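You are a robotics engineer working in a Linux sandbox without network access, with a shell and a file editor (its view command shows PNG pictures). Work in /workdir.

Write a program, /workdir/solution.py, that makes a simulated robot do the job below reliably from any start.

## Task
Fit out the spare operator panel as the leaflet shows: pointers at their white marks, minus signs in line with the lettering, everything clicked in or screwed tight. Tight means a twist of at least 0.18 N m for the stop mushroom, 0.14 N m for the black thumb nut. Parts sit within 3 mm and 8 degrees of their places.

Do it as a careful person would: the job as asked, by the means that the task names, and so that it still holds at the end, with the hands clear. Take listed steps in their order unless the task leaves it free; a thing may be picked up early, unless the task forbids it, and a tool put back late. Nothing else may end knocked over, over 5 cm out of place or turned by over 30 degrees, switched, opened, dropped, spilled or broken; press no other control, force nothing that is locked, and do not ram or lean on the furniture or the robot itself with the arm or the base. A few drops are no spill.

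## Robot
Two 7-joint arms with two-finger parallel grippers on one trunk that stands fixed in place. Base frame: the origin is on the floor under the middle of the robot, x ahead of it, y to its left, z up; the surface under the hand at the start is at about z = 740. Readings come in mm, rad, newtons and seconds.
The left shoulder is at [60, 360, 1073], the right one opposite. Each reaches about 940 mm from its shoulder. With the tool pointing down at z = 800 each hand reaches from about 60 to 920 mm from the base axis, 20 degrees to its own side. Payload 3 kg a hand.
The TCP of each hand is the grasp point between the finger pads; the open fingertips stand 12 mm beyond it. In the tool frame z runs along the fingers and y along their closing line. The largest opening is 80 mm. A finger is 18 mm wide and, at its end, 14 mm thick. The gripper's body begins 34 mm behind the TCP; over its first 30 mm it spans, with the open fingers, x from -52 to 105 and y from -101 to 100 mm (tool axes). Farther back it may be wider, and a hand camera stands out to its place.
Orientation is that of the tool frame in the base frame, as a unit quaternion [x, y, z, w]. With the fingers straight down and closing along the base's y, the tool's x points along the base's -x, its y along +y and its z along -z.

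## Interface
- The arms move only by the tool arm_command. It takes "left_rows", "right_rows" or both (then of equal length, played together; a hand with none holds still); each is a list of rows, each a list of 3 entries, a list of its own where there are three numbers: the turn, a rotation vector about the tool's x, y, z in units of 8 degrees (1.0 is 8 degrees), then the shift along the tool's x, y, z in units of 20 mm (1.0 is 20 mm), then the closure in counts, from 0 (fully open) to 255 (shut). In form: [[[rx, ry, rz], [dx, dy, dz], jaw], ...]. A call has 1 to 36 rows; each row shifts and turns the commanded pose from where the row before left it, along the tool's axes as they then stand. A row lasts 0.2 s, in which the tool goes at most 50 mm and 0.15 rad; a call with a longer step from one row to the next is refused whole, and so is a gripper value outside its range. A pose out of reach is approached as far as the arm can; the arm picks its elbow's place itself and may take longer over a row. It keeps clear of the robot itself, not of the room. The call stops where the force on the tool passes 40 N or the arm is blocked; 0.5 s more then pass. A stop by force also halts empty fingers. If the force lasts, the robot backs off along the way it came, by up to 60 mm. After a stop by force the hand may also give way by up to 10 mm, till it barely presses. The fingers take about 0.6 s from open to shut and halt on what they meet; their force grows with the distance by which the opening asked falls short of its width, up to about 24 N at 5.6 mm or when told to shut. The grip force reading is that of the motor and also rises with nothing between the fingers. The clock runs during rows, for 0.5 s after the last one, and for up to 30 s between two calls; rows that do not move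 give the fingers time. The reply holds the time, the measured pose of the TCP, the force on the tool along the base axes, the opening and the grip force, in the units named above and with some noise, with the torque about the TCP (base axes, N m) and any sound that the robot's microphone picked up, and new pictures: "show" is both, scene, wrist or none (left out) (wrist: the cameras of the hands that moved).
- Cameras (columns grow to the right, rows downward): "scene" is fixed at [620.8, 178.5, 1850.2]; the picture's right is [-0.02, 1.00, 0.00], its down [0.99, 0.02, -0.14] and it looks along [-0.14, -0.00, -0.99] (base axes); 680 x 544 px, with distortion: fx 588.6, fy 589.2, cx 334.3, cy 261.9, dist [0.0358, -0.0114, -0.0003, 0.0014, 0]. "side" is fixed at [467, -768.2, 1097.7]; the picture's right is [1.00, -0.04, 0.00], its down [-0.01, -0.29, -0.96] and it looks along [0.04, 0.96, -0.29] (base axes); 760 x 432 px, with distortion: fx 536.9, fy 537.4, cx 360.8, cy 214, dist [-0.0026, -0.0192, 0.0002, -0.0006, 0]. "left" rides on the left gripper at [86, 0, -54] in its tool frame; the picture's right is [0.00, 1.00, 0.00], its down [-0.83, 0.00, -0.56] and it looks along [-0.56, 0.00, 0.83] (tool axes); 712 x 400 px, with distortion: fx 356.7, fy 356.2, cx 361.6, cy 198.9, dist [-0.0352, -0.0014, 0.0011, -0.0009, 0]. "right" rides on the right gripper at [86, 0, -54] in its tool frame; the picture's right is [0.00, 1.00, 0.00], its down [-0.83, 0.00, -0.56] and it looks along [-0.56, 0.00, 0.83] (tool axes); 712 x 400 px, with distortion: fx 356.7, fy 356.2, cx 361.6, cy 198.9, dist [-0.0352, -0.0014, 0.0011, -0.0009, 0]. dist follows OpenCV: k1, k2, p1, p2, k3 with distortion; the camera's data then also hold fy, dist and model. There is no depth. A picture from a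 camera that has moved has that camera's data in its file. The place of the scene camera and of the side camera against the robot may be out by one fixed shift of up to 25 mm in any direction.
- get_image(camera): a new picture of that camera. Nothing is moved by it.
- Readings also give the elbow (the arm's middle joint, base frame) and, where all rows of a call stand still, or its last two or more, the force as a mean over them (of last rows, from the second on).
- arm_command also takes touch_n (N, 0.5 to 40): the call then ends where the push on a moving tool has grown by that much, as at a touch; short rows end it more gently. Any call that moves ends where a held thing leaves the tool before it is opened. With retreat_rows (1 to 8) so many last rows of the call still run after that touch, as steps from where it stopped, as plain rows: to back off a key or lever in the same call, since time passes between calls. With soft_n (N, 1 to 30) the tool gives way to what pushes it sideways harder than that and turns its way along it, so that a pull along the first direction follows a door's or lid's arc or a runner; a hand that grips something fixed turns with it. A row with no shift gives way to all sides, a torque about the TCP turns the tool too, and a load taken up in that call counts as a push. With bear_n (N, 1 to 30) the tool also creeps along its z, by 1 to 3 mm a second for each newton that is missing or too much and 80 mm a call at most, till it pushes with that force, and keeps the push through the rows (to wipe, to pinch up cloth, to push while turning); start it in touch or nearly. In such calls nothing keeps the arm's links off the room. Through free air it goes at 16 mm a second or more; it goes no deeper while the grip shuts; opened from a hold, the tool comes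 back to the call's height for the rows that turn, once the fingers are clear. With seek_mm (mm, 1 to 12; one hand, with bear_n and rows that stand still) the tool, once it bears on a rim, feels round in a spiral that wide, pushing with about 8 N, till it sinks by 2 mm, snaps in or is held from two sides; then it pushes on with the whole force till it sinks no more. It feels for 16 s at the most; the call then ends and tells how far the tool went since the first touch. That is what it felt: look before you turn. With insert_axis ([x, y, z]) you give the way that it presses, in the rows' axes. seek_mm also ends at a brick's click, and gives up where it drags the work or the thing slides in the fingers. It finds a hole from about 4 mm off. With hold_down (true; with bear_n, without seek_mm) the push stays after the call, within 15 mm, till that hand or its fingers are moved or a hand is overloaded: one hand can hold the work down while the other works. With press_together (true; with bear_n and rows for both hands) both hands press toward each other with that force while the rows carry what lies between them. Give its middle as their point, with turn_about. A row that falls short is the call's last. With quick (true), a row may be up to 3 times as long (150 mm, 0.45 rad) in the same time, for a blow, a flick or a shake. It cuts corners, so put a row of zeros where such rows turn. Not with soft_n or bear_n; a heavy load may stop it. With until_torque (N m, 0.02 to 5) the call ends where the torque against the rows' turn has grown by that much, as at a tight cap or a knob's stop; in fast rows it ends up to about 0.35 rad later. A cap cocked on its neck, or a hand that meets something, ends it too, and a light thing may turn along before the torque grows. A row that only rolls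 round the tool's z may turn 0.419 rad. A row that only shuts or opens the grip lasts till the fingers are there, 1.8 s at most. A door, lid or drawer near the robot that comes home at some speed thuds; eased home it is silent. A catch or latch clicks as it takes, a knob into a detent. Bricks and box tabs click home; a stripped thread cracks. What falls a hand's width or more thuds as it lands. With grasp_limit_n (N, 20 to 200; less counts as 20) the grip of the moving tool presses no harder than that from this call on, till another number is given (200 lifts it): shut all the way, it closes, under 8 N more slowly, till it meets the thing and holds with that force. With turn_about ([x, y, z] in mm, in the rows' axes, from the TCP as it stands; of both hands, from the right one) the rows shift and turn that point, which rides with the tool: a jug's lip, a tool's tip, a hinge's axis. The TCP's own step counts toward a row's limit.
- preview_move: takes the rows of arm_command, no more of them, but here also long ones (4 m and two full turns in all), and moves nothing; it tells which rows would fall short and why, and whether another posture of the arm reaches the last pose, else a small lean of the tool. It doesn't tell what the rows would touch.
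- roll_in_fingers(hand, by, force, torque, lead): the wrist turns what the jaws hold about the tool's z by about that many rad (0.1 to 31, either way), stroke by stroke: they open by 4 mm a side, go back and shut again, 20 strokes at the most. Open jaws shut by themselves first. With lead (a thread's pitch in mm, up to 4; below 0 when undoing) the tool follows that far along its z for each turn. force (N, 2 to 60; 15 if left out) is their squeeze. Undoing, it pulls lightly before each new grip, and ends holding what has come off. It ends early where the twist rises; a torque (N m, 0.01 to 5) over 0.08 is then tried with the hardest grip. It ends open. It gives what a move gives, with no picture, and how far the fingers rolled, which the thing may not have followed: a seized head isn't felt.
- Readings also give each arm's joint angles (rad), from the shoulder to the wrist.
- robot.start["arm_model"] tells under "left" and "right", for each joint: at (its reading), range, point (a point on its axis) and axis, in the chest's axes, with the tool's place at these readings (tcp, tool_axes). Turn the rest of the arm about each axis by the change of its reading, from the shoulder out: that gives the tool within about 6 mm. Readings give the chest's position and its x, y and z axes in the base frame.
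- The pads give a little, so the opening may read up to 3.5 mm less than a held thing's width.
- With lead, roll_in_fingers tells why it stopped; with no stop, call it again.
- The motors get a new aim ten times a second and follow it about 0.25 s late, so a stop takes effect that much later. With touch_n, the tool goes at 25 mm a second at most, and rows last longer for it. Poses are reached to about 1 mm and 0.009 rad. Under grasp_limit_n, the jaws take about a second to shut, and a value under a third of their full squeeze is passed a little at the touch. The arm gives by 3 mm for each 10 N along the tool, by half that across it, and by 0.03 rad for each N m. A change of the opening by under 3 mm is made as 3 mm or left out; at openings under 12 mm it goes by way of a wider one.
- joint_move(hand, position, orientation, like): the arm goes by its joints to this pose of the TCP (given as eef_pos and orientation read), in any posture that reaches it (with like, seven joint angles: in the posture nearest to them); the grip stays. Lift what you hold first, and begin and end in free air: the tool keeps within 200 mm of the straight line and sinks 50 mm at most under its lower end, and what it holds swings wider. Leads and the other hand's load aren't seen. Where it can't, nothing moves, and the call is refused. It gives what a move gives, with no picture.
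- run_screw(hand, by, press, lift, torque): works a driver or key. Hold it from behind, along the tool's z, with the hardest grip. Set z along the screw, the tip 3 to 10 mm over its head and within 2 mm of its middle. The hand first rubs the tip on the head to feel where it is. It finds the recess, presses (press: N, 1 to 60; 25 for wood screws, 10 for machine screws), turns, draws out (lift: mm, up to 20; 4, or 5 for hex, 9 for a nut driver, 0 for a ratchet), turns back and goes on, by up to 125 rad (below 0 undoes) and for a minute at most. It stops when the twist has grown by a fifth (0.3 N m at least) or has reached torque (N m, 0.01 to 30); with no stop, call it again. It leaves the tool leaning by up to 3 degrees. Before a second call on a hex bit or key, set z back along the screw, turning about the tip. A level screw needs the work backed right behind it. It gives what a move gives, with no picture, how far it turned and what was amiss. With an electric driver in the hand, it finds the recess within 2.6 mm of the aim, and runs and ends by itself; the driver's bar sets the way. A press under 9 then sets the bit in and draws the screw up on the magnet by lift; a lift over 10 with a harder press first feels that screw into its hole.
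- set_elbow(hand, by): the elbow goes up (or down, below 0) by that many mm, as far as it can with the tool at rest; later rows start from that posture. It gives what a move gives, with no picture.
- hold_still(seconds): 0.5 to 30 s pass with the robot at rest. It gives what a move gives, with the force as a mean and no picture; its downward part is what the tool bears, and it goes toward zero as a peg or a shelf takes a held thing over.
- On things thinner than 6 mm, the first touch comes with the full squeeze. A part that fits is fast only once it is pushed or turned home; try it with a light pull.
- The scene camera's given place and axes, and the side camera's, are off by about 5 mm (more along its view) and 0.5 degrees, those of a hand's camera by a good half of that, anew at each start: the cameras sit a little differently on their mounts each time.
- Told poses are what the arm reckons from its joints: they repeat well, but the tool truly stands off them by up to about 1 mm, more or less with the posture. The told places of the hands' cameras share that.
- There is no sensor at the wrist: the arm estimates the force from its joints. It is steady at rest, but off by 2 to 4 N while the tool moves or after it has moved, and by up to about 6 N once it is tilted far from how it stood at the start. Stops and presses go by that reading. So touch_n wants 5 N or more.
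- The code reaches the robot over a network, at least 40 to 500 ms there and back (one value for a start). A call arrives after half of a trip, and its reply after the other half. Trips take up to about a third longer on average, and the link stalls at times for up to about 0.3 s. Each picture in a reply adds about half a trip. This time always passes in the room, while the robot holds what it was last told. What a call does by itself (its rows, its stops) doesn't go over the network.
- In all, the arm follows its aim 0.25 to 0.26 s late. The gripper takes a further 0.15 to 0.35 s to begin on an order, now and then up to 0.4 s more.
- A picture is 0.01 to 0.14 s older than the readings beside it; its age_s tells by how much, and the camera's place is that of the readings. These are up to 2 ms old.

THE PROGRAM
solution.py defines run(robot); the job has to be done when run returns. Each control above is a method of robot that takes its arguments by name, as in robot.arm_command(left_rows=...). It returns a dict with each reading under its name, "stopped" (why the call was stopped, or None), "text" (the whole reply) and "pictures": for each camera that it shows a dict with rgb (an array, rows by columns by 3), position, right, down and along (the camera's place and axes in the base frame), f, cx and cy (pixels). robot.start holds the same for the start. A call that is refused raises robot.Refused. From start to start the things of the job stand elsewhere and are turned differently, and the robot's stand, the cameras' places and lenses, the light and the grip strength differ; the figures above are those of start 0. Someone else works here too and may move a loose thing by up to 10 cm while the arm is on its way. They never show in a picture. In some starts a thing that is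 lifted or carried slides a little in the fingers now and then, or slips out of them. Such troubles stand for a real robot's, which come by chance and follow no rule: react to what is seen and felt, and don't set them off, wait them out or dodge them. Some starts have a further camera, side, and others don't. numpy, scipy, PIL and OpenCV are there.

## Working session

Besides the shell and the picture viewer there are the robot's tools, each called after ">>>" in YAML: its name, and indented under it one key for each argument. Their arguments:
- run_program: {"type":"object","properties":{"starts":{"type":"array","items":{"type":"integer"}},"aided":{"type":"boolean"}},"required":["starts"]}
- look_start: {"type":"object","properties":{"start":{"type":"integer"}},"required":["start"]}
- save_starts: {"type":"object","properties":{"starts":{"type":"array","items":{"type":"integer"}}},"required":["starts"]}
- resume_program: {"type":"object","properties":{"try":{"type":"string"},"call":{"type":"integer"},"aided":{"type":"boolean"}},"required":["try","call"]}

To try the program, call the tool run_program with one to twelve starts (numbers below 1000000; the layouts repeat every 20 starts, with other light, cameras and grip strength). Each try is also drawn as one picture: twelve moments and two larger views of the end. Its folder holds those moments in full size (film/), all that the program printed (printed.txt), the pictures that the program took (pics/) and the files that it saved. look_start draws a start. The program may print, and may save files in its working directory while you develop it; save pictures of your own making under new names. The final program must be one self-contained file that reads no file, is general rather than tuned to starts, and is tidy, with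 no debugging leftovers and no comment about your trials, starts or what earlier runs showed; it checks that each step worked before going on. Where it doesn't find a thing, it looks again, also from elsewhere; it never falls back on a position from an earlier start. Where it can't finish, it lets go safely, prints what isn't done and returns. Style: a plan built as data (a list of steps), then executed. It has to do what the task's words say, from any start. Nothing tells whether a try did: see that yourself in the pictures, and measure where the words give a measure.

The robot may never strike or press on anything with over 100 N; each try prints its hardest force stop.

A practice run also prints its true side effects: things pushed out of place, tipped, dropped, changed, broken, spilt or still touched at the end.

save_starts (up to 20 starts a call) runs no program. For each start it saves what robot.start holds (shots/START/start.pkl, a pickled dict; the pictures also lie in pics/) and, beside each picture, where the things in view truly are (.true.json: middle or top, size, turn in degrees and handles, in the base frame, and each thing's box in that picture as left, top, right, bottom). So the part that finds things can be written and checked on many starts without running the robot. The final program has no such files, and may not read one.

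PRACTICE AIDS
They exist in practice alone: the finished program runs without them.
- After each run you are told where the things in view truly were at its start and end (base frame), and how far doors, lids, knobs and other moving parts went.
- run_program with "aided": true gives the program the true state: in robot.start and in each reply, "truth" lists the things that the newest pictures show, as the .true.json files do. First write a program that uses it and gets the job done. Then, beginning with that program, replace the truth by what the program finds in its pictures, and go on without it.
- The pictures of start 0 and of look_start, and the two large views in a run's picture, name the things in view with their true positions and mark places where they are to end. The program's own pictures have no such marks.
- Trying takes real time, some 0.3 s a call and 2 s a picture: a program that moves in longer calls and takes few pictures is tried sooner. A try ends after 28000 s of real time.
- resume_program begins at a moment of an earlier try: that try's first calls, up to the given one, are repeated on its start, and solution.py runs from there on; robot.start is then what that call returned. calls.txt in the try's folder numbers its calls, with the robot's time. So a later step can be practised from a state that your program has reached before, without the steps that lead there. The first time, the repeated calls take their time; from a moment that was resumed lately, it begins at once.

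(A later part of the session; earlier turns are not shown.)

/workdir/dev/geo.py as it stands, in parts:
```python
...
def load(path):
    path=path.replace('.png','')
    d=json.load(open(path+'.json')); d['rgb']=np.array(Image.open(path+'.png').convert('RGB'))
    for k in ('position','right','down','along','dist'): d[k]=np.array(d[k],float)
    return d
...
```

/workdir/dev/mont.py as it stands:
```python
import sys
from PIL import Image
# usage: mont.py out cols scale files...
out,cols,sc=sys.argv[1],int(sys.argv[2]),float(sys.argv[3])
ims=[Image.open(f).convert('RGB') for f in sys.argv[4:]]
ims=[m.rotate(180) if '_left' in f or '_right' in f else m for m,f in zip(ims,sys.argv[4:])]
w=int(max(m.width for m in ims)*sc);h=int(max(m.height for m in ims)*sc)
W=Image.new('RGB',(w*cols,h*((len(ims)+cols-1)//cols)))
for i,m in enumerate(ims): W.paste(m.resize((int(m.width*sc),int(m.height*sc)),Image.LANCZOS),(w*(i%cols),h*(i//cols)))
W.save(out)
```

```bash
cd /workdir; sed -n 1,400p dev/src/70_job.py
```

```text
# ---------------------------------------------------------------- the job

CRUISE, CARRY = 80, 50  # the TCP's least height for moves across, empty and with a part
# Views of the panel: place along it, swivel of the hand, distance, pitch. The last three are spares.
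PANEL_VIEWS = [(0, 0, 260, -28), (90, 0, 200, 0), (-80, 0, 200, 0), (-30, -70, 190, 0), (30, -140, 190, 0),
               (30, 75, 190, 0), (0, 35, 230, -10), (0, -35, 230, -10), (0, -100, 230, 0)]
# Views of one side of the table: x, y, yaw, pitch.
SURVEY = [(100, 250, 0, -15), (-160, 250, 0, -25), (-130, 60, 0, -20), (60, 430, 0, -15)]
SEARCH = [(0, 60, 0, -10), (110, 40, 60, 0), (-90, 200, -90, -10), (120, 260, 90, -10), (-200, 430, 30, -15), (130, 500, 0, 0)]


class Job:
    def __init__(self, robot):
        self.arms = [Arm(robot, side) for side in ("left", "right")]
        self.room = Room()
        self.astray = set()  # names of parts that may lie any way up
        self.mirages = []    # sightings that came to nothing
        self.active = None   # the arm that is over the work
        self.move = None     # the transfer under way

    @property
    def todo(self):
        return [step for step in PLAN if step.home not in self.room.fitted]

    # ------------------------------------------------------------ getting about

    def travel(self, arm, p, R):
        """Take the hand to a pose and feel its way down. One arm at a time is over the work."""
        if self.active not in (None, arm):
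            self.park(self.active)
        self.active = arm
        if not arm.is_at(np.r_[p[:2], arm.p[2]], R, 6, 12):
            self.cross(arm, p, R)
        if not arm.is_at(p, R, 2, 1) and not arm.feel(p, R, 25, 15, 5):
            raise Trouble("the hand didn't get down to its place")

    def cross(self, arm, p, R):
        """Go up and across to above a pose, at a height where the hand is clear of everything."""
        for height in range(CARRY if arm.hold else CRUISE, 261, 10):
            start, end = np.r_[arm.p[:2], max(height, arm.p[2])], np.r_[p[:2], max(height, p[2])]
            if all(self.room.clearance(*pose) > 6 for pose in arm.way(end, R, start, step=25)):
                break
        for pose in (start, arm.R), (end, R):
            if not arm.is_at(*pose, 2, 1) and (stop := arm.move(*pose)):
                raise Trouble("the part slipped out of the fingers" if "left the tool" in stop else "the hand was stopped on its way")
        if arm.is_wound() or not arm.is_at(end, R, 8, 4):
            for _ in range(3):
                tight = min(self.room.clearance(*pose) for pose in arm.chain.sweep(arm.joints, end, R)) < 25
                if tight and arm.margin(end + 50 * UP, R) > 0:
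                    end = end + 50 * UP
                    arm.rise(50)
            arm.repose(end, R)
        if not arm.is_at(np.r_[p[:2], arm.p[2]], R, 8, 4):
            raise Trouble(f"the {arm.side} arm didn't reach its place")

    def park(self, arm):
        self.active = None
        with suppress(Trouble):
            self.travel(arm, *arm.calibration.local(np.array([350, 540 * arm.sign, 1070]), tool_axes(30 * arm.sign)))
        self.active = None

    def handiest(self, p):
        """The arm on whose side a point lies; near the middle, the one that is over the work."""
        return min(self.arms, key=lambda arm: arm.across(p) - 100 * (arm is self.active))

    def view_of(self, arm, target, distance, yaw, pitch):
        """Look at a point from as near to that direction as the arm gets."""
        target = np.array(target, float)
        swivel = wrapped(yaw - arm.bearing(target))
        arm.open_to(80)
        for less, extra in product((0, 0.25, 0.5, 0.75, 1), range(0, 31, 5)):
            pose = looking_at(target, distance, yaw - less * swivel, pitch + extra)
            if arm.margin(*pose) > 0.1 and self.room.clearance(*pose) > 6:
                with suppress(Trouble):
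                    self.travel(arm, *pose)
                break
        else: note("   NO VIEW", arm.side, target, yaw, pitch)  # dev
        return arm.look()

    # ------------------------------------------------------------ looking

    def measure_panel(self):
        """A touch, and views of the holes from several sides, tell each arm the panel's pose and how its camera sits."""
        for arm in self.arms:
            self.park(arm)
        for arm, y in zip(self.arms * 2, (30, -30, 250, -250)):
            score, middle, yaw = find_panel(self.view_of(arm, (0, y, 0), 420, 0, -18))
            if score > 0.38:
                break
        else:
            raise Stuck("the panel wasn't found")
        for each in sorted(self.arms, key=lambda each: each is not arm):
            each.adopt(Calibration(np.zeros(6), ROUGH_PANEL + middle, yaw))
            each.adopt(Calibration(np.zeros(6), ROUGH_PANEL + middle + UP * self.touch_top(each), yaw))
            views = []
            for along, swivel, distance, pitch in PANEL_VIEWS:
                target = np.array([-5, along * each.sign, 0])
                views.append(self.view_of(each, target, distance, each.bearing(target) + swivel * each.sign, pitch))
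                if len(views) >= 6:
                    calibration, misfit = calibrate(views, each.calibration)
                    if misfit < 0.45:
                        break
            else:
                raise Stuck(f"the {each.side} arm couldn't measure the panel")
            note("calibrated", each.side, calibration.origin, "%.2f %.2f" % (calibration.yaw, misfit), len(views), calibration.mount)  # dev
            each.adopt(calibration)

    def touch_top(self, arm):
        """The height at which the fingertips meet a bare place on the panel's top."""
        spot = np.r_[BARE_SPOTS[int(arm.sign < 0)], FINGERTIP]
        R = tool_axes(arm.bearing(spot))
        arm.open_to(0)
        for _ in range(3):
            with suppress(Trouble):
                self.travel(arm, spot + 12 * UP, R)
                arm.feel(spot - 15 * UP, R, 1, 6, 1)
                touched = arm.p[2]
                arm.rise(-3, step=1, rest=2)
                note("   touch", touched, arm.p, arm.force)  # dev
                if arm.p[2] > touched - 1:
                    return arm.p[2] - FINGERTIP
        raise Stuck(f"the {arm.side} arm couldn't feel the panel")

    def spot(self, view, heed=None):
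        """Read a view: its scene, and what may be parts that are still to be fitted."""
        scene = Scene(view, self.room.fitted, heed)
        seen = [part for name in dict.fromkeys(step.name for step in self.todo) for part in scene.find(name, name in self.astray)]
        return scene, [part for part in seen if self.room.holds(part)]

    def take_stock(self, view):
        """Add what a view from afar shows to the known loose parts."""
        scene, seen = self.spot(view)
        seen = [part for part in seen if not any(part.name == other.name and overlap(part, other) for other in self.mirages)]
        self.room.loose = distinct(seen + self.room.loose, [step.name for step in self.todo])
        return scene

    def survey(self, stations, until=None):
        """Look over the table; with until, only till a part of that name is known."""
        scenes = []
        for arm, (x, y, yaw, pitch) in product(sorted(self.arms, key=lambda arm: arm is not self.active), stations):
            if any(part.name == until for part in self.room.loose):
                break
            note("   survey", arm.side, x, y, until) if until else None  # dev
            scenes.append(self.take_stock(self.view_of(arm, (x, y * arm.sign, TABLE), 410, yaw * arm.sign, pitch)))
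        return scenes

    def nearest(self, step):
        """The loose part for a step; looks again, and from elsewhere, if none is known."""
        for search, stations in enumerate((SURVEY, SEARCH, SURVEY + SEARCH)):
            if search == 1:
                self.astray.add(step.name)
            if search == 2:
                self.mirages.clear()
            self.survey(stations, step.name)
            parts = [part for part in self.room.loose if part.name == step.name]
            if parts:
                return min(parts, key=lambda part: np.linalg.norm(part.p - step.home.p) - 9 * part.level - 500 * part.match)
        raise Stuck(f"no {step.name} was found")

    def examine(self, part):
        """Tell which way up a part lies, and on what, from slanting views from three sides."""
        arm = self.handiest(part.middle)
        views = [self.view_of(arm, part.middle, 180 - part.level, arm.bearing(part.p) + swivel, 5) for swivel in (-75, 0, 75)]
        for view in views: keep("oblique", arm, view, part)  # dev
        scenes = [Scene(view, self.room.fitted, part.middle[:2]) for view in views]
        guesses = [resting(part.name, part.middle[:2], turn([0, tilt, 0]), part.level) for tilt in part.kind.tilts]
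        guesses += [step.loosely for step in self.todo if step.name == part.name and overlap(part, step.home)]
        ways = [located(scenes, guess) for guess in guesses]
        most = max(1, *(seen.score for seen, _ in ways))
        ways.sort(key=lambda way: -way[1] - 0.5 * way[0].score / most)
        ways += [propped(scenes, seen) for seen, _ in ways[:3] if ways[0][1] < 1.5]  # dev
        note("   examine", ["%.0f z%.0f %.2f %.2f" % (s.tilt, s.middle[2], a, s.score / most) for s, a in ways], ways[0][0].middle, against_truth(arm, ways[0][0]))  # dev
        ways = ways[:len(guesses)]  # dev
        seen, agreement = ways[0]
        if agreement < 1.5:
            leaning, better = max((propped(scenes, seen) for seen, _ in ways[:3]), key=lambda way: way[1])
            seen, agreement = (leaning, better) if better > agreement + 0.2 else ways[0]
        self.room.loose.remove(part)
        if agreement < 1.1:
            self.mirages.append(part)
        else:
            self.room.loose.append(replace(seen, proof=EXAMINED))

    def sight(self, arm, part):
        """Look at a part from close by: the part as it lies, or None if it isn't there as thought."""
        view = arm.look()
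        scene, seen = self.spot(view, part.middle[:2])
        seen = distinct([new for new in seen if view.shows(new.points, 12).all()])
        known = [next((new for new in seen if new.name == other.name and overlap(new, other)), other)
                 for other in self.room.loose if other is not part and not scene.lacks(other)]
        here, agreement = located([scene], part)
        keep("sight", arm, view, here)  # dev
        note("   sight", here.middle, "tilt %.0f agreement %.2f match %.2f n %d" % (here.tilt, agreement, here.match, len(known) + 1), against_truth(arm, here))  # dev
        if agreement < part.proof:
            here.proof = DOUBTFUL
        if here.match > 0.35:
            known.append(here)
        else:
            self.mirages.append(part)
        for new in seen:
            if not any(in_line(view, new, other) for other in known + self.room.fitted):
                known.append(new)
        self.room.loose = known
        return here if here in known and agreement >= part.proof else None

    def agreement(self, view, part):
        """Fit a part to a close view: the part as seen, and how well its edges and colours agree, up to 2."""
        seen, share = measured([view], part)
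        match = Scene(view, self.room.fitted, part.p[:2]).placed(seen, 1).match
        note("   agree", seen.p - part.p, "turn %.1f share %.2f match %.2f" % (turn_of(seen.R @ part.R.T)[2], share, match), against_truth(self.active, seen))  # dev
        return seen, share + match if np.linalg.norm(seen.p - part.p) < 4 else 0

    # ------------------------------------------------------------ taking

    def size_up(self, step):
        """Find the part, choose a move and go over it, till a close look bears the choice out."""
        part = None
        for _ in range(9):
            checked = part is not None
            part = part or self.nearest(step)
            if part.proof == DOUBTFUL:
                part = self.examine(part)
                continue
            self.move = checked and choose(self.room, [self.active], part, step) or choose(self.room, self.arms, part, step)
            if self.move is None:
                note("   no way", part.middle, part.tilt, part.match)  # dev
                if part.proof == EXAMINED:
                    self.room.loose.remove(part)
                    self.mirages.append(part)
                    raise Trouble(f"there is no way to take the {part.name}")
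                part.proof = DOUBTFUL
                continue
            arm, grasp = self.move.arm, self.move.grasp
            note("  move", arm.side, part.middle, "cost %.1f yaw %.0f pitch %.0f w %.0f doubt %.1f -> %s pitch %.0f" % (self.move.cost, heading(grasp.R[:, 1]) - 90, -np.degrees(np.arcsin(grasp.R[2, 0])), grasp.width, grasp.doubt, self.move.place.goal.p, pitch_of(self.move.place.R)))  # dev
            back = grasp.R[:2, 2] * (CRUISE - grasp.p[2]) / grasp.R[2, 2]
            over = max((np.r_[grasp.p[:2] + share * back, CRUISE] for share in (1, 0.5, 0)),
                       key=lambda p: min(arm.margin(p, grasp.R), 0.15))
            if checked and arm is self.active and arm.is_at(over, grasp.R, 60, 25):
                return
            arm.open_to(grasp.width + PICK_PLAY + 20)
            self.travel(arm, over, grasp.R)
            part = self.sight(arm, part)
        raise Trouble(f"the {step.name} couldn't be made out")

    def take(self, move):
        """Grip the part, by one more look from just above it."""
        arm, part, grasp = move.arm, move.part, move.grasp
        clear = UP * (lowest_tcp(grasp.R, part.points[:, 2].max() + 5) - grasp.p[2])
        arm.open_to(grasp.width + PICK_PLAY)
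        self.travel(arm, grasp.p + clear, grasp.R)
        arm.set_fingers(grasp.width + PICK_PLAY)
        arm.settle(grasp.p + clear, grasp.R)
        view = arm.look()
        keep("near", arm, view, part)  # dev
        seen, agreement = self.agreement(view, part)
        if agreement < 0.7:
            raise Trouble(f"the {part.name} isn't where it was")
        motion = seen.R @ part.R.T
        p, R = seen.p + motion @ (grasp.p - part.p), motion @ grasp.R
        arm.settle(p + clear, R)
        if not arm.feel(p, R, 4, 9, 2.5):
            raise Trouble(f"the fingers met something on their way to the {part.name}")
        arm.set_fingers(0)
        note("   grip", arm.p - p, "w %.1f of %.1f" % (arm.opening, grasp.width), arm.force, arm.squeeze)  # dev
        if not grasp.least - 3.5 < arm.opening < grasp.width + 1.5:
            arm.release(grasp.width + PICK_PLAY)
            raise Trouble(f"the {part.name} wasn't gripped as meant")
        self.room.loose.remove(part)
        centred = seen.p + arm.R[:, 1] * ((arm.p - p) @ arm.R[:, 1])
        arm.hold, arm.grip = Part(part.name, (centred - arm.p) @ arm.R, arm.R.T @ seen.R), arm.opening

    def check_grip(self, arm):
        if arm.opening < 0.5 * arm.grip:
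            raise Trouble(f"the {arm.hold.name} slipped out of the fingers")

    def check_hold(self, arm):
        """Make sure that the part is still in the fingers, and see where it lies in them now."""
        self.check_grip(arm)
        view, held = arm.look(), arm.held
        leeway = np.c_[np.array([3 * held.R[:, 2], 1.5 * arm.R[:, 1]]), np.zeros((2, 3))]
        seen, share = fit_edges([view], held, leeway, (12, 8, 6, 4, 3, 2, 2, 1.5))
        keep("hold", arm, view, held)  # dev
        note("   hold", (seen.middle - held.middle) @ arm.R, "share %.2f w %.1f" % (share, arm.opening), against_truth(arm, held, arm.R))  # dev
        held = seen if share > 0.4 else held
        if held.name == "knob" and self.move and self.move.seats and (yaw := pointer_heading(view, held.p)) is not None:
            turned = wrapped(yaw - heading(held.R[:, 0]))
            held.R = yawed(turned if abs(turned) > 3.5 else 0) @ held.R
        arm.hold = Part(held.name, (held.p - arm.p) @ arm.R, arm.R.T @ held.R)

    # ------------------------------------------------------------ putting down

    def bring(self, arm, goals, above):
        """Carry the held part to so far above the best of its goals; gives the place."""
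        for look in (True, False):
            place = Planner(self.room, arm, None).place(Grasp(arm.p, arm.R, arm.grip), arm.held, goals)[1]
            if place is None:
                raise Trouble(f"the {arm.hold.name} can't be put down as it is held")
            hover = place.p + UP * (above - place.short)
            self.travel(arm, hover, place.R)
            arm.settle(hover, place.R)
            if look:
                self.check_hold(arm)
                goals = [place.goal]
        return place

    def let_go(self, arm):
        for _ in range(2):
            if arm.force[2] > 4:
                arm.rise(arm.force[2] / STIFFNESS - 0.5)
        arm.release(arm.opening + 1 + RELEASE_PLAY)

    def set_down(self, arm, goals):
        place = self.bring(arm, goals, 8)
        arm.feel(place.p - UP * 2.5, place.R, 1.5, 7, 4.5)
        note("   down", arm.p - place.p, arm.force, "short %.1f" % place.short)  # dev
        self.let_go(arm)
        arm.move(arm.p - arm.R[:, 2] * 30 * (pitch_of(arm.R) > 45) + UP * 4, step=10)
        part = replace(place.goal, score=1, match=1)
        self.room.loose.append(part if round(part.tilt) in (0, part.kind.tilts[0]) else replace(part, proof=DOUBTFUL))
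        self.astray.add(part.name)

    def insert(self, arm, step):
        """Bring the held part into its hole or onto its post, feeling for it where it meets the rim."""
        place = self.bring(arm, spun(step.home), step.mouth - step.seat + 8)
        entered, arm.clicked = min(step.rest + 3, (step.rest + step.mouth) / 2), False
        arm.feel(place.p + UP * max(step.rest - step.seat - place.short - 0.7, -0.7), place.R, 2.5, 8, entered - step.rest + 0.7)
        note("   in", arm.p - place.p, arm.force, "underside %.1f short %.1f" % (arm.held.p[2], place.short))  # dev
        for _ in range(2):
            self.check_grip(arm)
            if arm.held.p[2] > entered + place.short and not arm.clicked:
                arm.seek()
                note("   seek", arm.p - place.p, arm.force, arm.reply["stopped"][25:70] if arm.reply["stopped"] else None)  # dev
        if arm.held.p[2] > entered + place.short and not arm.clicked:
            raise Trouble(f"the {step.name} didn't go in")
        return place

    def lay(self, arm, step):
        self.insert(arm, step)
        self.let_go(arm)

    def click(self, arm, step):
        """Push the part in till it snaps: first as it is held, then from above with the shut fingers."""
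        place = self.insert(arm, step)
        for force in (step.effort, step.effort + 5):
            if not arm.clicked:
                arm.push(force, place.p[2])
                note("   push", arm.p - place.p, arm.force, arm.clicked)  # dev
        self.let_go(arm)
        if not arm.clicked:
            self.press(arm, step)
        if not arm.clicked:
            self.take_back(step, step.loosely, "didn't click")

    def press(self, arm, step):
        top, planner = step.home.p + UP * (step.home.kind.height + FINGERTIP), Planner(self.room, arm, None)
        R = min((tool_axes(yaw) for yaw in range(0, 360, 15)), key=lambda R: planner.cost(top, R, 0, top[2] - FINGERTIP, np.inf))
        arm.rise(top[2] + 20 - arm.p[2])
        self.travel(arm, top + UP * 20, R)
        arm.set_fingers(0)
        arm.settle(top + UP * 20, R)
        arm.feel(top, R, 2.5, 8, 4)
        for force in (step.effort + 4, step.effort + 10):
            if not arm.clicked:
                arm.push(force, top[2])
                note("   press", arm.p - top, arm.force, arm.clicked)  # dev
        arm.rise(35)

    def screw(self, arm, step):
        """Turn the part down its thread, a turn at a time, till it is tight."""
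        self.lay(arm, step)
        xy, thread, rolled = (arm.p[:2] + step.xy) / 2, (step.rest - step.seat) / step.lead * 2 * np.pi, 0

        def turn_by(angle, **options):
            underside = np.interp(rolled, (0, thread), (step.rest, step.seat))
            arm.settle(np.r_[xy, underside + step.home.kind.grip], turn(swing(arm.R[:, 2], -UP)) @ arm.R)
            return arm.roll(angle, lead=np.sign(angle) * step.lead, **options)

        for _ in range(int(thread / 6.3) + 6):
            angle, tight = turn_by(6.3, torque=step.effort, force=15 if rolled < thread - 8 else 40)
            rolled += angle
            if arm.opening < 0.5 * arm.grip:
                raise Trouble(f"the {step.name} isn't on its thread")
            if tight and rolled > thread - 2:
                turn_by(2, torque=2 * step.effort, force=40)  # a last nip, since the twist is only reckoned
                return
        for rolled in np.arange(min(rolled, thread), -1, -6.3):
            turn_by(-6.3, torque=3 * step.effort, force=40)
        arm.release(step.home.kind.width + PICK_PLAY)
        self.take_back(step, step.loosely, "didn't run down its thread")

    # ------------------------------------------------------------ checking and mending

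    def check_home(self, step, view):
        """Make sure that a part sits in its place, turned as it should be; looks from elsewhere if in doubt."""
        arm, home = self.active, step.home
        keep("home", arm, view, home)  # dev
        seen, agreement = self.agreement(view, home)
        for swivel in (50, -50):
            if agreement < 0.6:
                view = self.view_of(arm, home.middle, 170, arm.bearing(home.p) + swivel, 0)
```

```bash
cd /workdir; sed -n 400,600p dev/src/70_job.py; fs=""; for i in 300 301 302 303 304 305 306 307 308 309; do f=$(ls runs/044_start$i/pics/*.png | sort -V | tail -4 | head -1); fs="$fs $f"; done; echo $fs; python3 dev/mont.py /tmp/end44.png 3 0.8 $fs
```

```text
                view = self.view_of(arm, home.middle, 170, arm.bearing(home.p) + swivel, 0)
                seen, agreement = self.agreement(view, home)
        if agreement < 0.3:
            raise Trouble(f"the {step.name} isn't in its place")
        if home.kind.period == 180:
            scene = Scene(view, self.room.fitted, home.p[:2])
            seen = max((seen, replace(seen, R=yawed(90) @ seen.R)), key=lambda part: scene.placed(part, 1).score)
        if abs(wrapped(heading(seen.R[:, 0]) - step.yaw, home.kind.period or 360)) > (45 if home.kind.square else 5.5):
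            self.take_back(step, seen, "is turned the wrong way")

    def take_back(self, step, part, fault):
        """Pull a part that sits wrongly off its place, so that it is put aside and fitted anew."""
        self.room.fitted = [other for other in self.room.fitted if other is not step.home]
        self.room.loose.append(part)
        self.move = Planner(self.room, self.active, part).onward(part, step, 30)
        if self.move:
            self.take(self.move)
            self.active.rise(16, step=2)
        raise Trouble(f"the {step.name} {fault}")

    def recover(self, step, trouble):
        """After trouble: mind where it was met, and put the part aside if it is held, else look for it anew."""
        print(f"Trying again: {trouble}.")
        note("TROUBLE", trouble)  # dev
        arm, move, self.move = self.active, self.move, None
        self.astray.add(step.name)
        self.room.fitted = [other for other in self.room.fitted if other is not step.home]
        if move is None:
            return
        move.arm.troubled += [(move.grasp.p, move.grasp.R), (move.place.p, move.place.R)]
        taken = move.part not in self.room.loose
        for attempt in range(4):
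            if arm.hold is None or not arm.holds_on():
                break
            if attempt == 3:
                raise Stuck(f"the {step.name} couldn't be put aside")
            with suppress(Trouble):
                return self.set_down(arm, self.room.rests(arm, move.part))
        self.room.loose = [part for part in self.room.loose if part is not move.part]
        self.take_stock(self.view_of(arm, (*arm.p[:2], TABLE), 330, arm.bearing(arm.p), -20))
        if taken:  # it may have dropped into its place
            self.room.loose.append(replace(step.loosely, score=1, match=1, proof=DOUBTFUL))

    # ------------------------------------------------------------ the steps

    def fit(self, step):
        """Move the step's part on till it is seated and seen to be home."""
        for _ in range(6):
            self.size_up(step)
            arm = self.move.arm
            self.take(self.move)
            if self.move.seats:
                {"click": self.click, "lay": self.lay, "screw": self.screw}[step.means](arm, step)
                arm.rise(CRUISE - arm.p[2])
                self.check_home(step, arm.look())
                self.room.fitted.append(step.home)
                return
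            self.set_down(arm, [self.move.place.goal])
        raise Trouble(f"the {step.name} couldn't be stood upright")

    def see_to(self, step):
        for _ in range(10):
            note("STEP", step.name, step.xy, "attempt", _, "t", max(arm.reply["time"] for arm in self.arms))  # dev
            try:
                return self.fit(step)
            except Trouble as trouble:
                self.recover(step, trouble)
        raise Stuck(f"the {step.name} couldn't be fitted")

    def look_over(self):
        """Check once more each part that no other covers."""
        view = None
        for step in sorted({step.xy: step for step in PLAN}.values(), key=lambda step: step.xy[1]):
            if view is None or not view.shows(step.home.points, 50).all():
                view = self.view_of(self.handiest(step.home.p), step.home.middle + [0, 40, 0], 210, 0, -20)
            note("LOOK", step.name)  # dev
            try:
                self.check_home(step, view)
            except Trouble as trouble:
                self.recover(step, trouble)
                self.see_to(step)
                view = None

    def carry_out(self):
        self.measure_panel()
        for scene in self.survey(SURVEY):
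            self.room.map_back(scene)
        note("survey", len(self.room.loose), "parts")  # dev
        for step in PLAN:
            self.see_to(step)
        self.look_over()

    def stand_down(self):
        """Lower anything that is still held till it rests, let go and take the hand clear."""
        arm = self.active
        if arm and arm.hold:
            arm.feel(np.r_[arm.p[:2], lowest_tcp(arm.R, TABLE)], arm.R, 5, 8, 1)
            self.let_go(arm)
        if arm:
            self.park(arm)


def run(robot):
    job = Job(robot)
    try:
        job.carry_out()
    except (Stuck, robot.Refused) as reason:
        print(f"Stopped: {reason}.")
    job.stand_down()
    print("Not done: " + ", ".join(step.name for step in job.todo) if job.todo else "The panel is fitted out.")
runs/044_start300/pics/869_left.png runs/044_start301/pics/902_left.png runs/044_start302/pics/898_left.png runs/044_start303/pics/818_left.png runs/044_start304/pics/834_right.png runs/044_start305/pics/818_right.png runs/044_start306/pics/969_right.png runs/044_start307/pics/875_right.png runs/044_start308/pics/825_left.png runs/044_start309/pics/1003_left.png
```

View /tmp/end44.png

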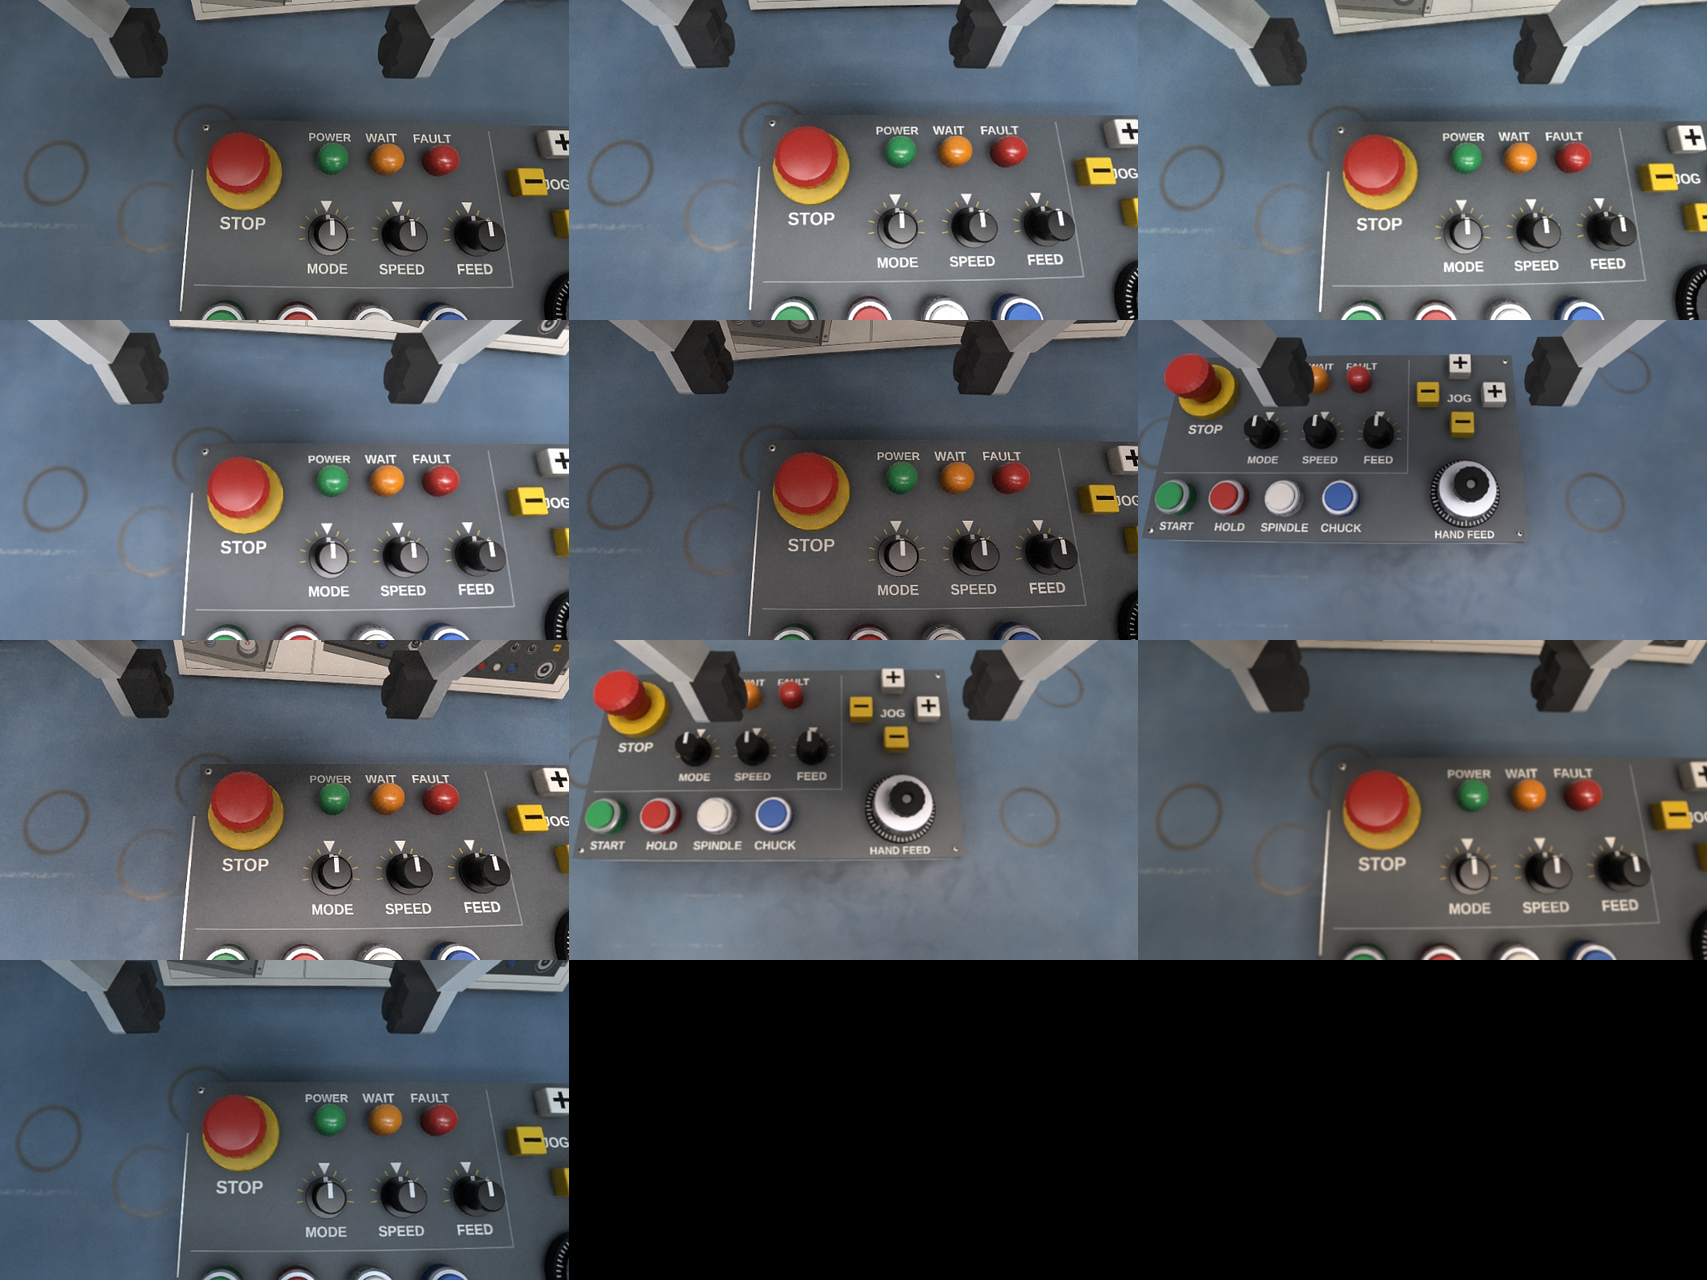

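```bash
cd /workdir; fs=""; for i in 300 301 302 303 304 305 306 307 308 309; do f=$(ls runs/044_start$i/pics/*_right.png | sort -V | tail -1); fs="$fs $f"; done; echo $fs; for i in 300 301 302 303 304 305 306 307 308 309; do ls runs/044_start$i/pics/*.png | sort -V | tail -12 | xargs -n1 basename | tr '\n' ' '; echo; done; python3 dev/mont.py /tmp/end44b.png 3 0.8 $fs
```

```text
runs/044_start300/pics/856_right.png runs/044_start301/pics/898_right.png runs/044_start302/pics/890_right.png runs/044_start303/pics/810_right.png runs/044_start304/pics/836_right.png runs/044_start305/pics/824_right.png runs/044_start306/pics/971_right.png runs/044_start307/pics/875_right.png runs/044_start308/pics/821_right.png runs/044_start309/pics/999_right.png
817_right.png 852_right.png 854_right.png 856_right.png 860_left.png 862_left.png 864_left.png 866_left.png 869_left.png 871_left.png 873_left.png 875_left.png 
838_right.png 844_right.png 854_right.png 890_right.png 892_right.png 894_right.png 896_right.png 898_right.png 902_left.png 905_left.png 907_left.png 909_left.png 
845_right.png 882_right.png 884_right.png 886_right.png 888_right.png 890_right.png 894_left.png 896_left.png 898_left.png 900_left.png 903_left.png 905_left.png 
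758_right.png 764_right.png 774_right.png 806_right.png 808_right.png 810_right.png 813_left.png 816_left.png 818_left.png 820_left.png 822_left.png 824_left.png 
784_right.png 820_right.png 822_right.png 824_right.png 826_right.png 828_right.png 830_right.png 832_right.png 834_right.png 836_right.png 840_left.png 842_left.png 
718_right.png 731_right.png 757_right.png 759_right.png 766_right.png 778_right.png 814_right.png 816_right.png 818_right.png 820_right.png 822_right.png 824_right.png 
906_right.png 911_right.png 923_right.png 958_right.png 960_right.png 962_right.png 965_right.png 967_right.png 969_right.png 971_right.png 975_left.png 977_left.png 
785_left.png 797_left.png 821_left.png 825_left.png 828_left.png 837_left.png 868_left.png 873_right.png 875_right.png 879_left.png 882_left.png 885_left.png 
761_right.png 767_right.png 778_right.png 813_right.png 815_right.png 817_right.png 819_right.png 821_right.png 825_left.png 828_left.png 831_left.png 833_left.png 
951_right.png 987_right.png 989_right.png 991_right.png 993_right.png 995_right.png 997_right.png 999_right.png 1003_left.png 1006_left.png 1008_left.png 1010_left.png 
```

View /tmp/end44b.png

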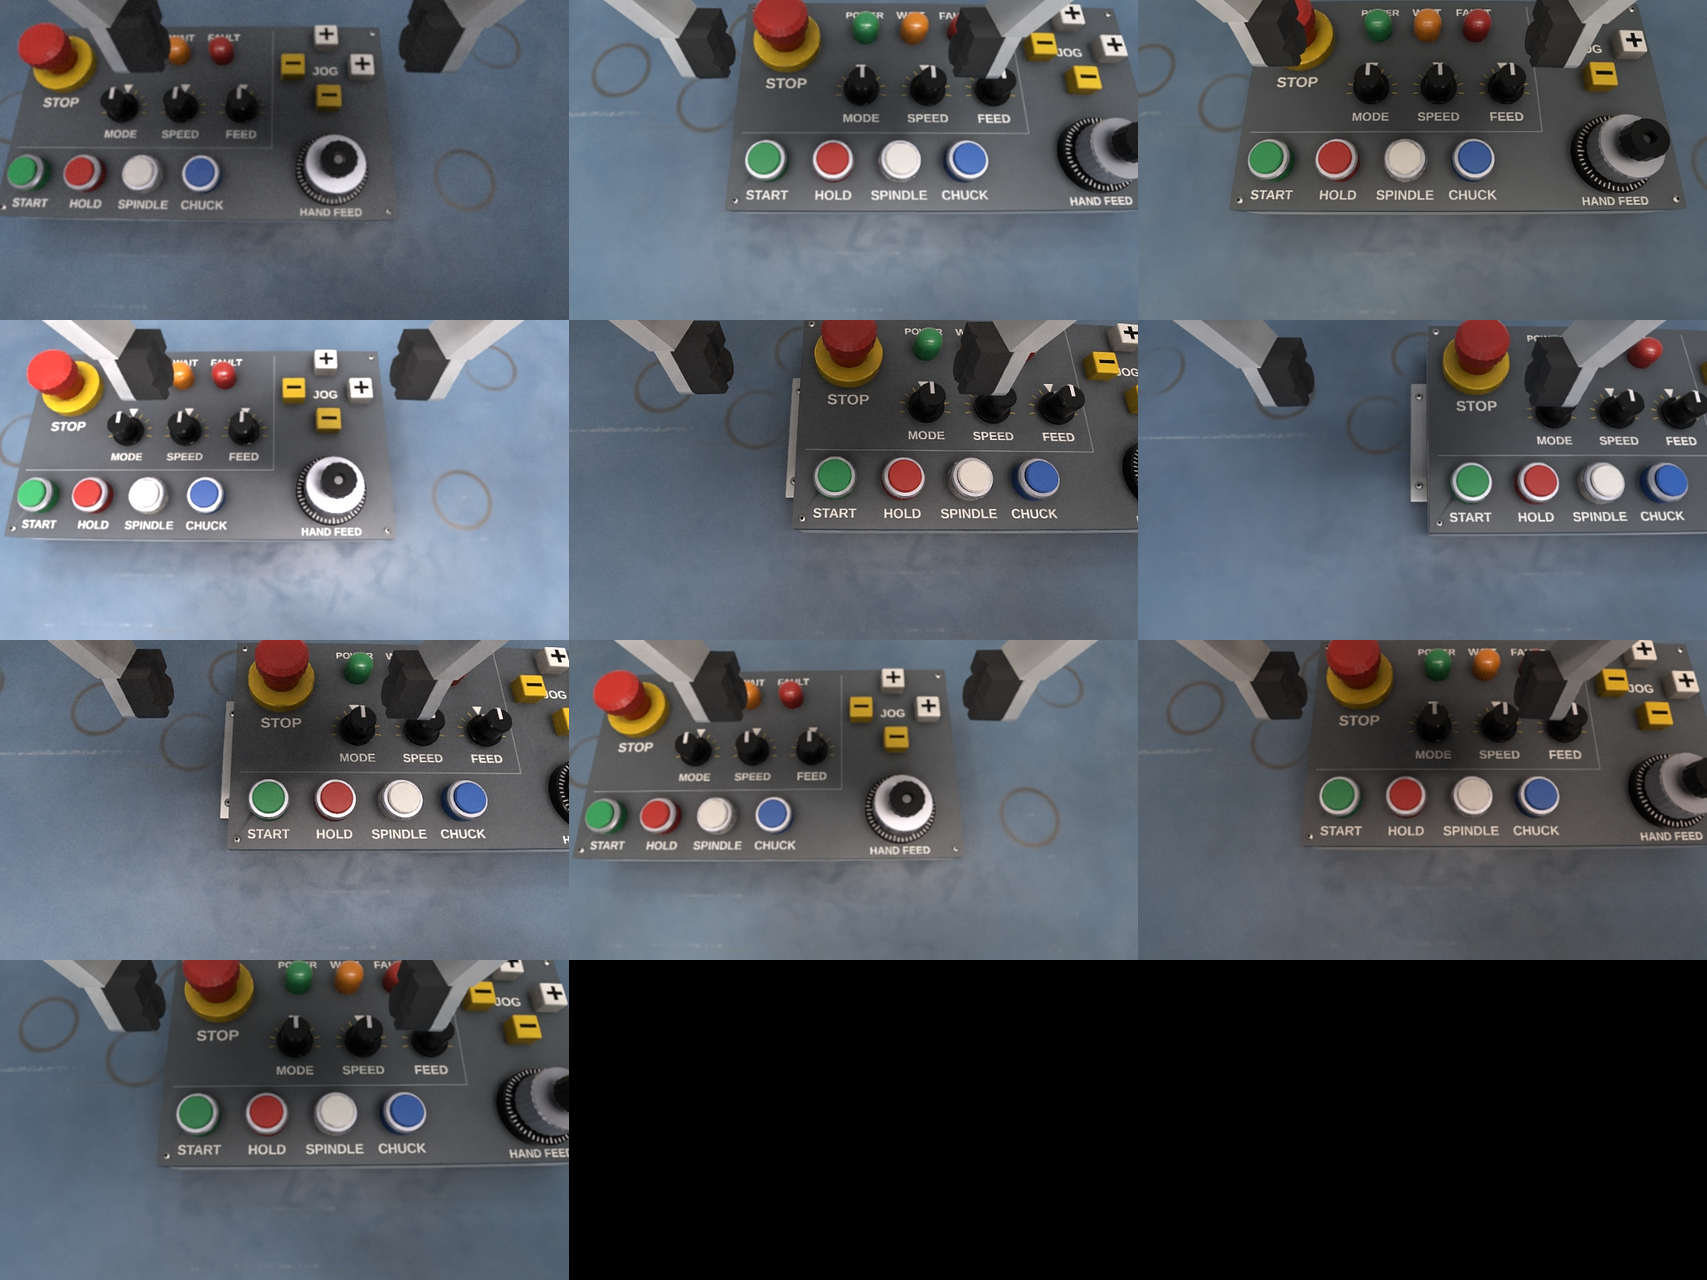

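```bash
cd /workdir; cat runs/044_start300/pics/856_right.json; cat > /tmp/pick.py <<'E'
import sys,glob,json,re,numpy as np
# among the last pictures of a try, the one whose camera stands furthest to the robot's right
out=[]
for d in sys.argv[1:]:
    fs=sorted(glob.glob(d+'/pics/*.json'),key=lambda f:int(re.findall(r'/(\d+)_',f)[-1]))
    n=[int(re.findall(r'/(\d+)_',f)[-1]) for f in fs]
    k=len(fs)-1
    while n[k]-n[k-1]<8: k-=1
    last=fs[k+1:]
    f=min(last[:3],key=lambda f:json.load(open(f))['position'][1]+0)
    f=last[1] if len(last)>1 else f
    out.append(f[:-5]+'.png')
print(' '.join(out))
E
fs=$(python3 /tmp/pick.py runs/044_start30?); echo $fs; python3 dev/mont.py /tmp/end44c.png 3 0.8 $fs
```

```text
{"position": [470.7, 27.4, 1022.1], "right": [0.0027, 1.0, -0.0003], "down": [0.9693, -0.0025, 0.2457], "along": [0.2457, -0.0009, -0.9693], "f": 356.7, "cx": 361.6, "cy": 198.9, "fy": 356.2, "dist": [-0.0352, -0.0014, 0.0011, -0.0009, 0], "model": "radial", "age_s": 0.082}runs/044_start300/pics/856_right.png runs/044_start301/pics/894_right.png runs/044_start302/pics/886_right.png runs/044_start303/pics/810_right.png runs/044_start304/pics/824_right.png runs/044_start305/pics/818_right.png runs/044_start306/pics/962_right.png runs/044_start307/pics/875_right.png runs/044_start308/pics/817_right.png runs/044_start309/pics/991_right.png
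```

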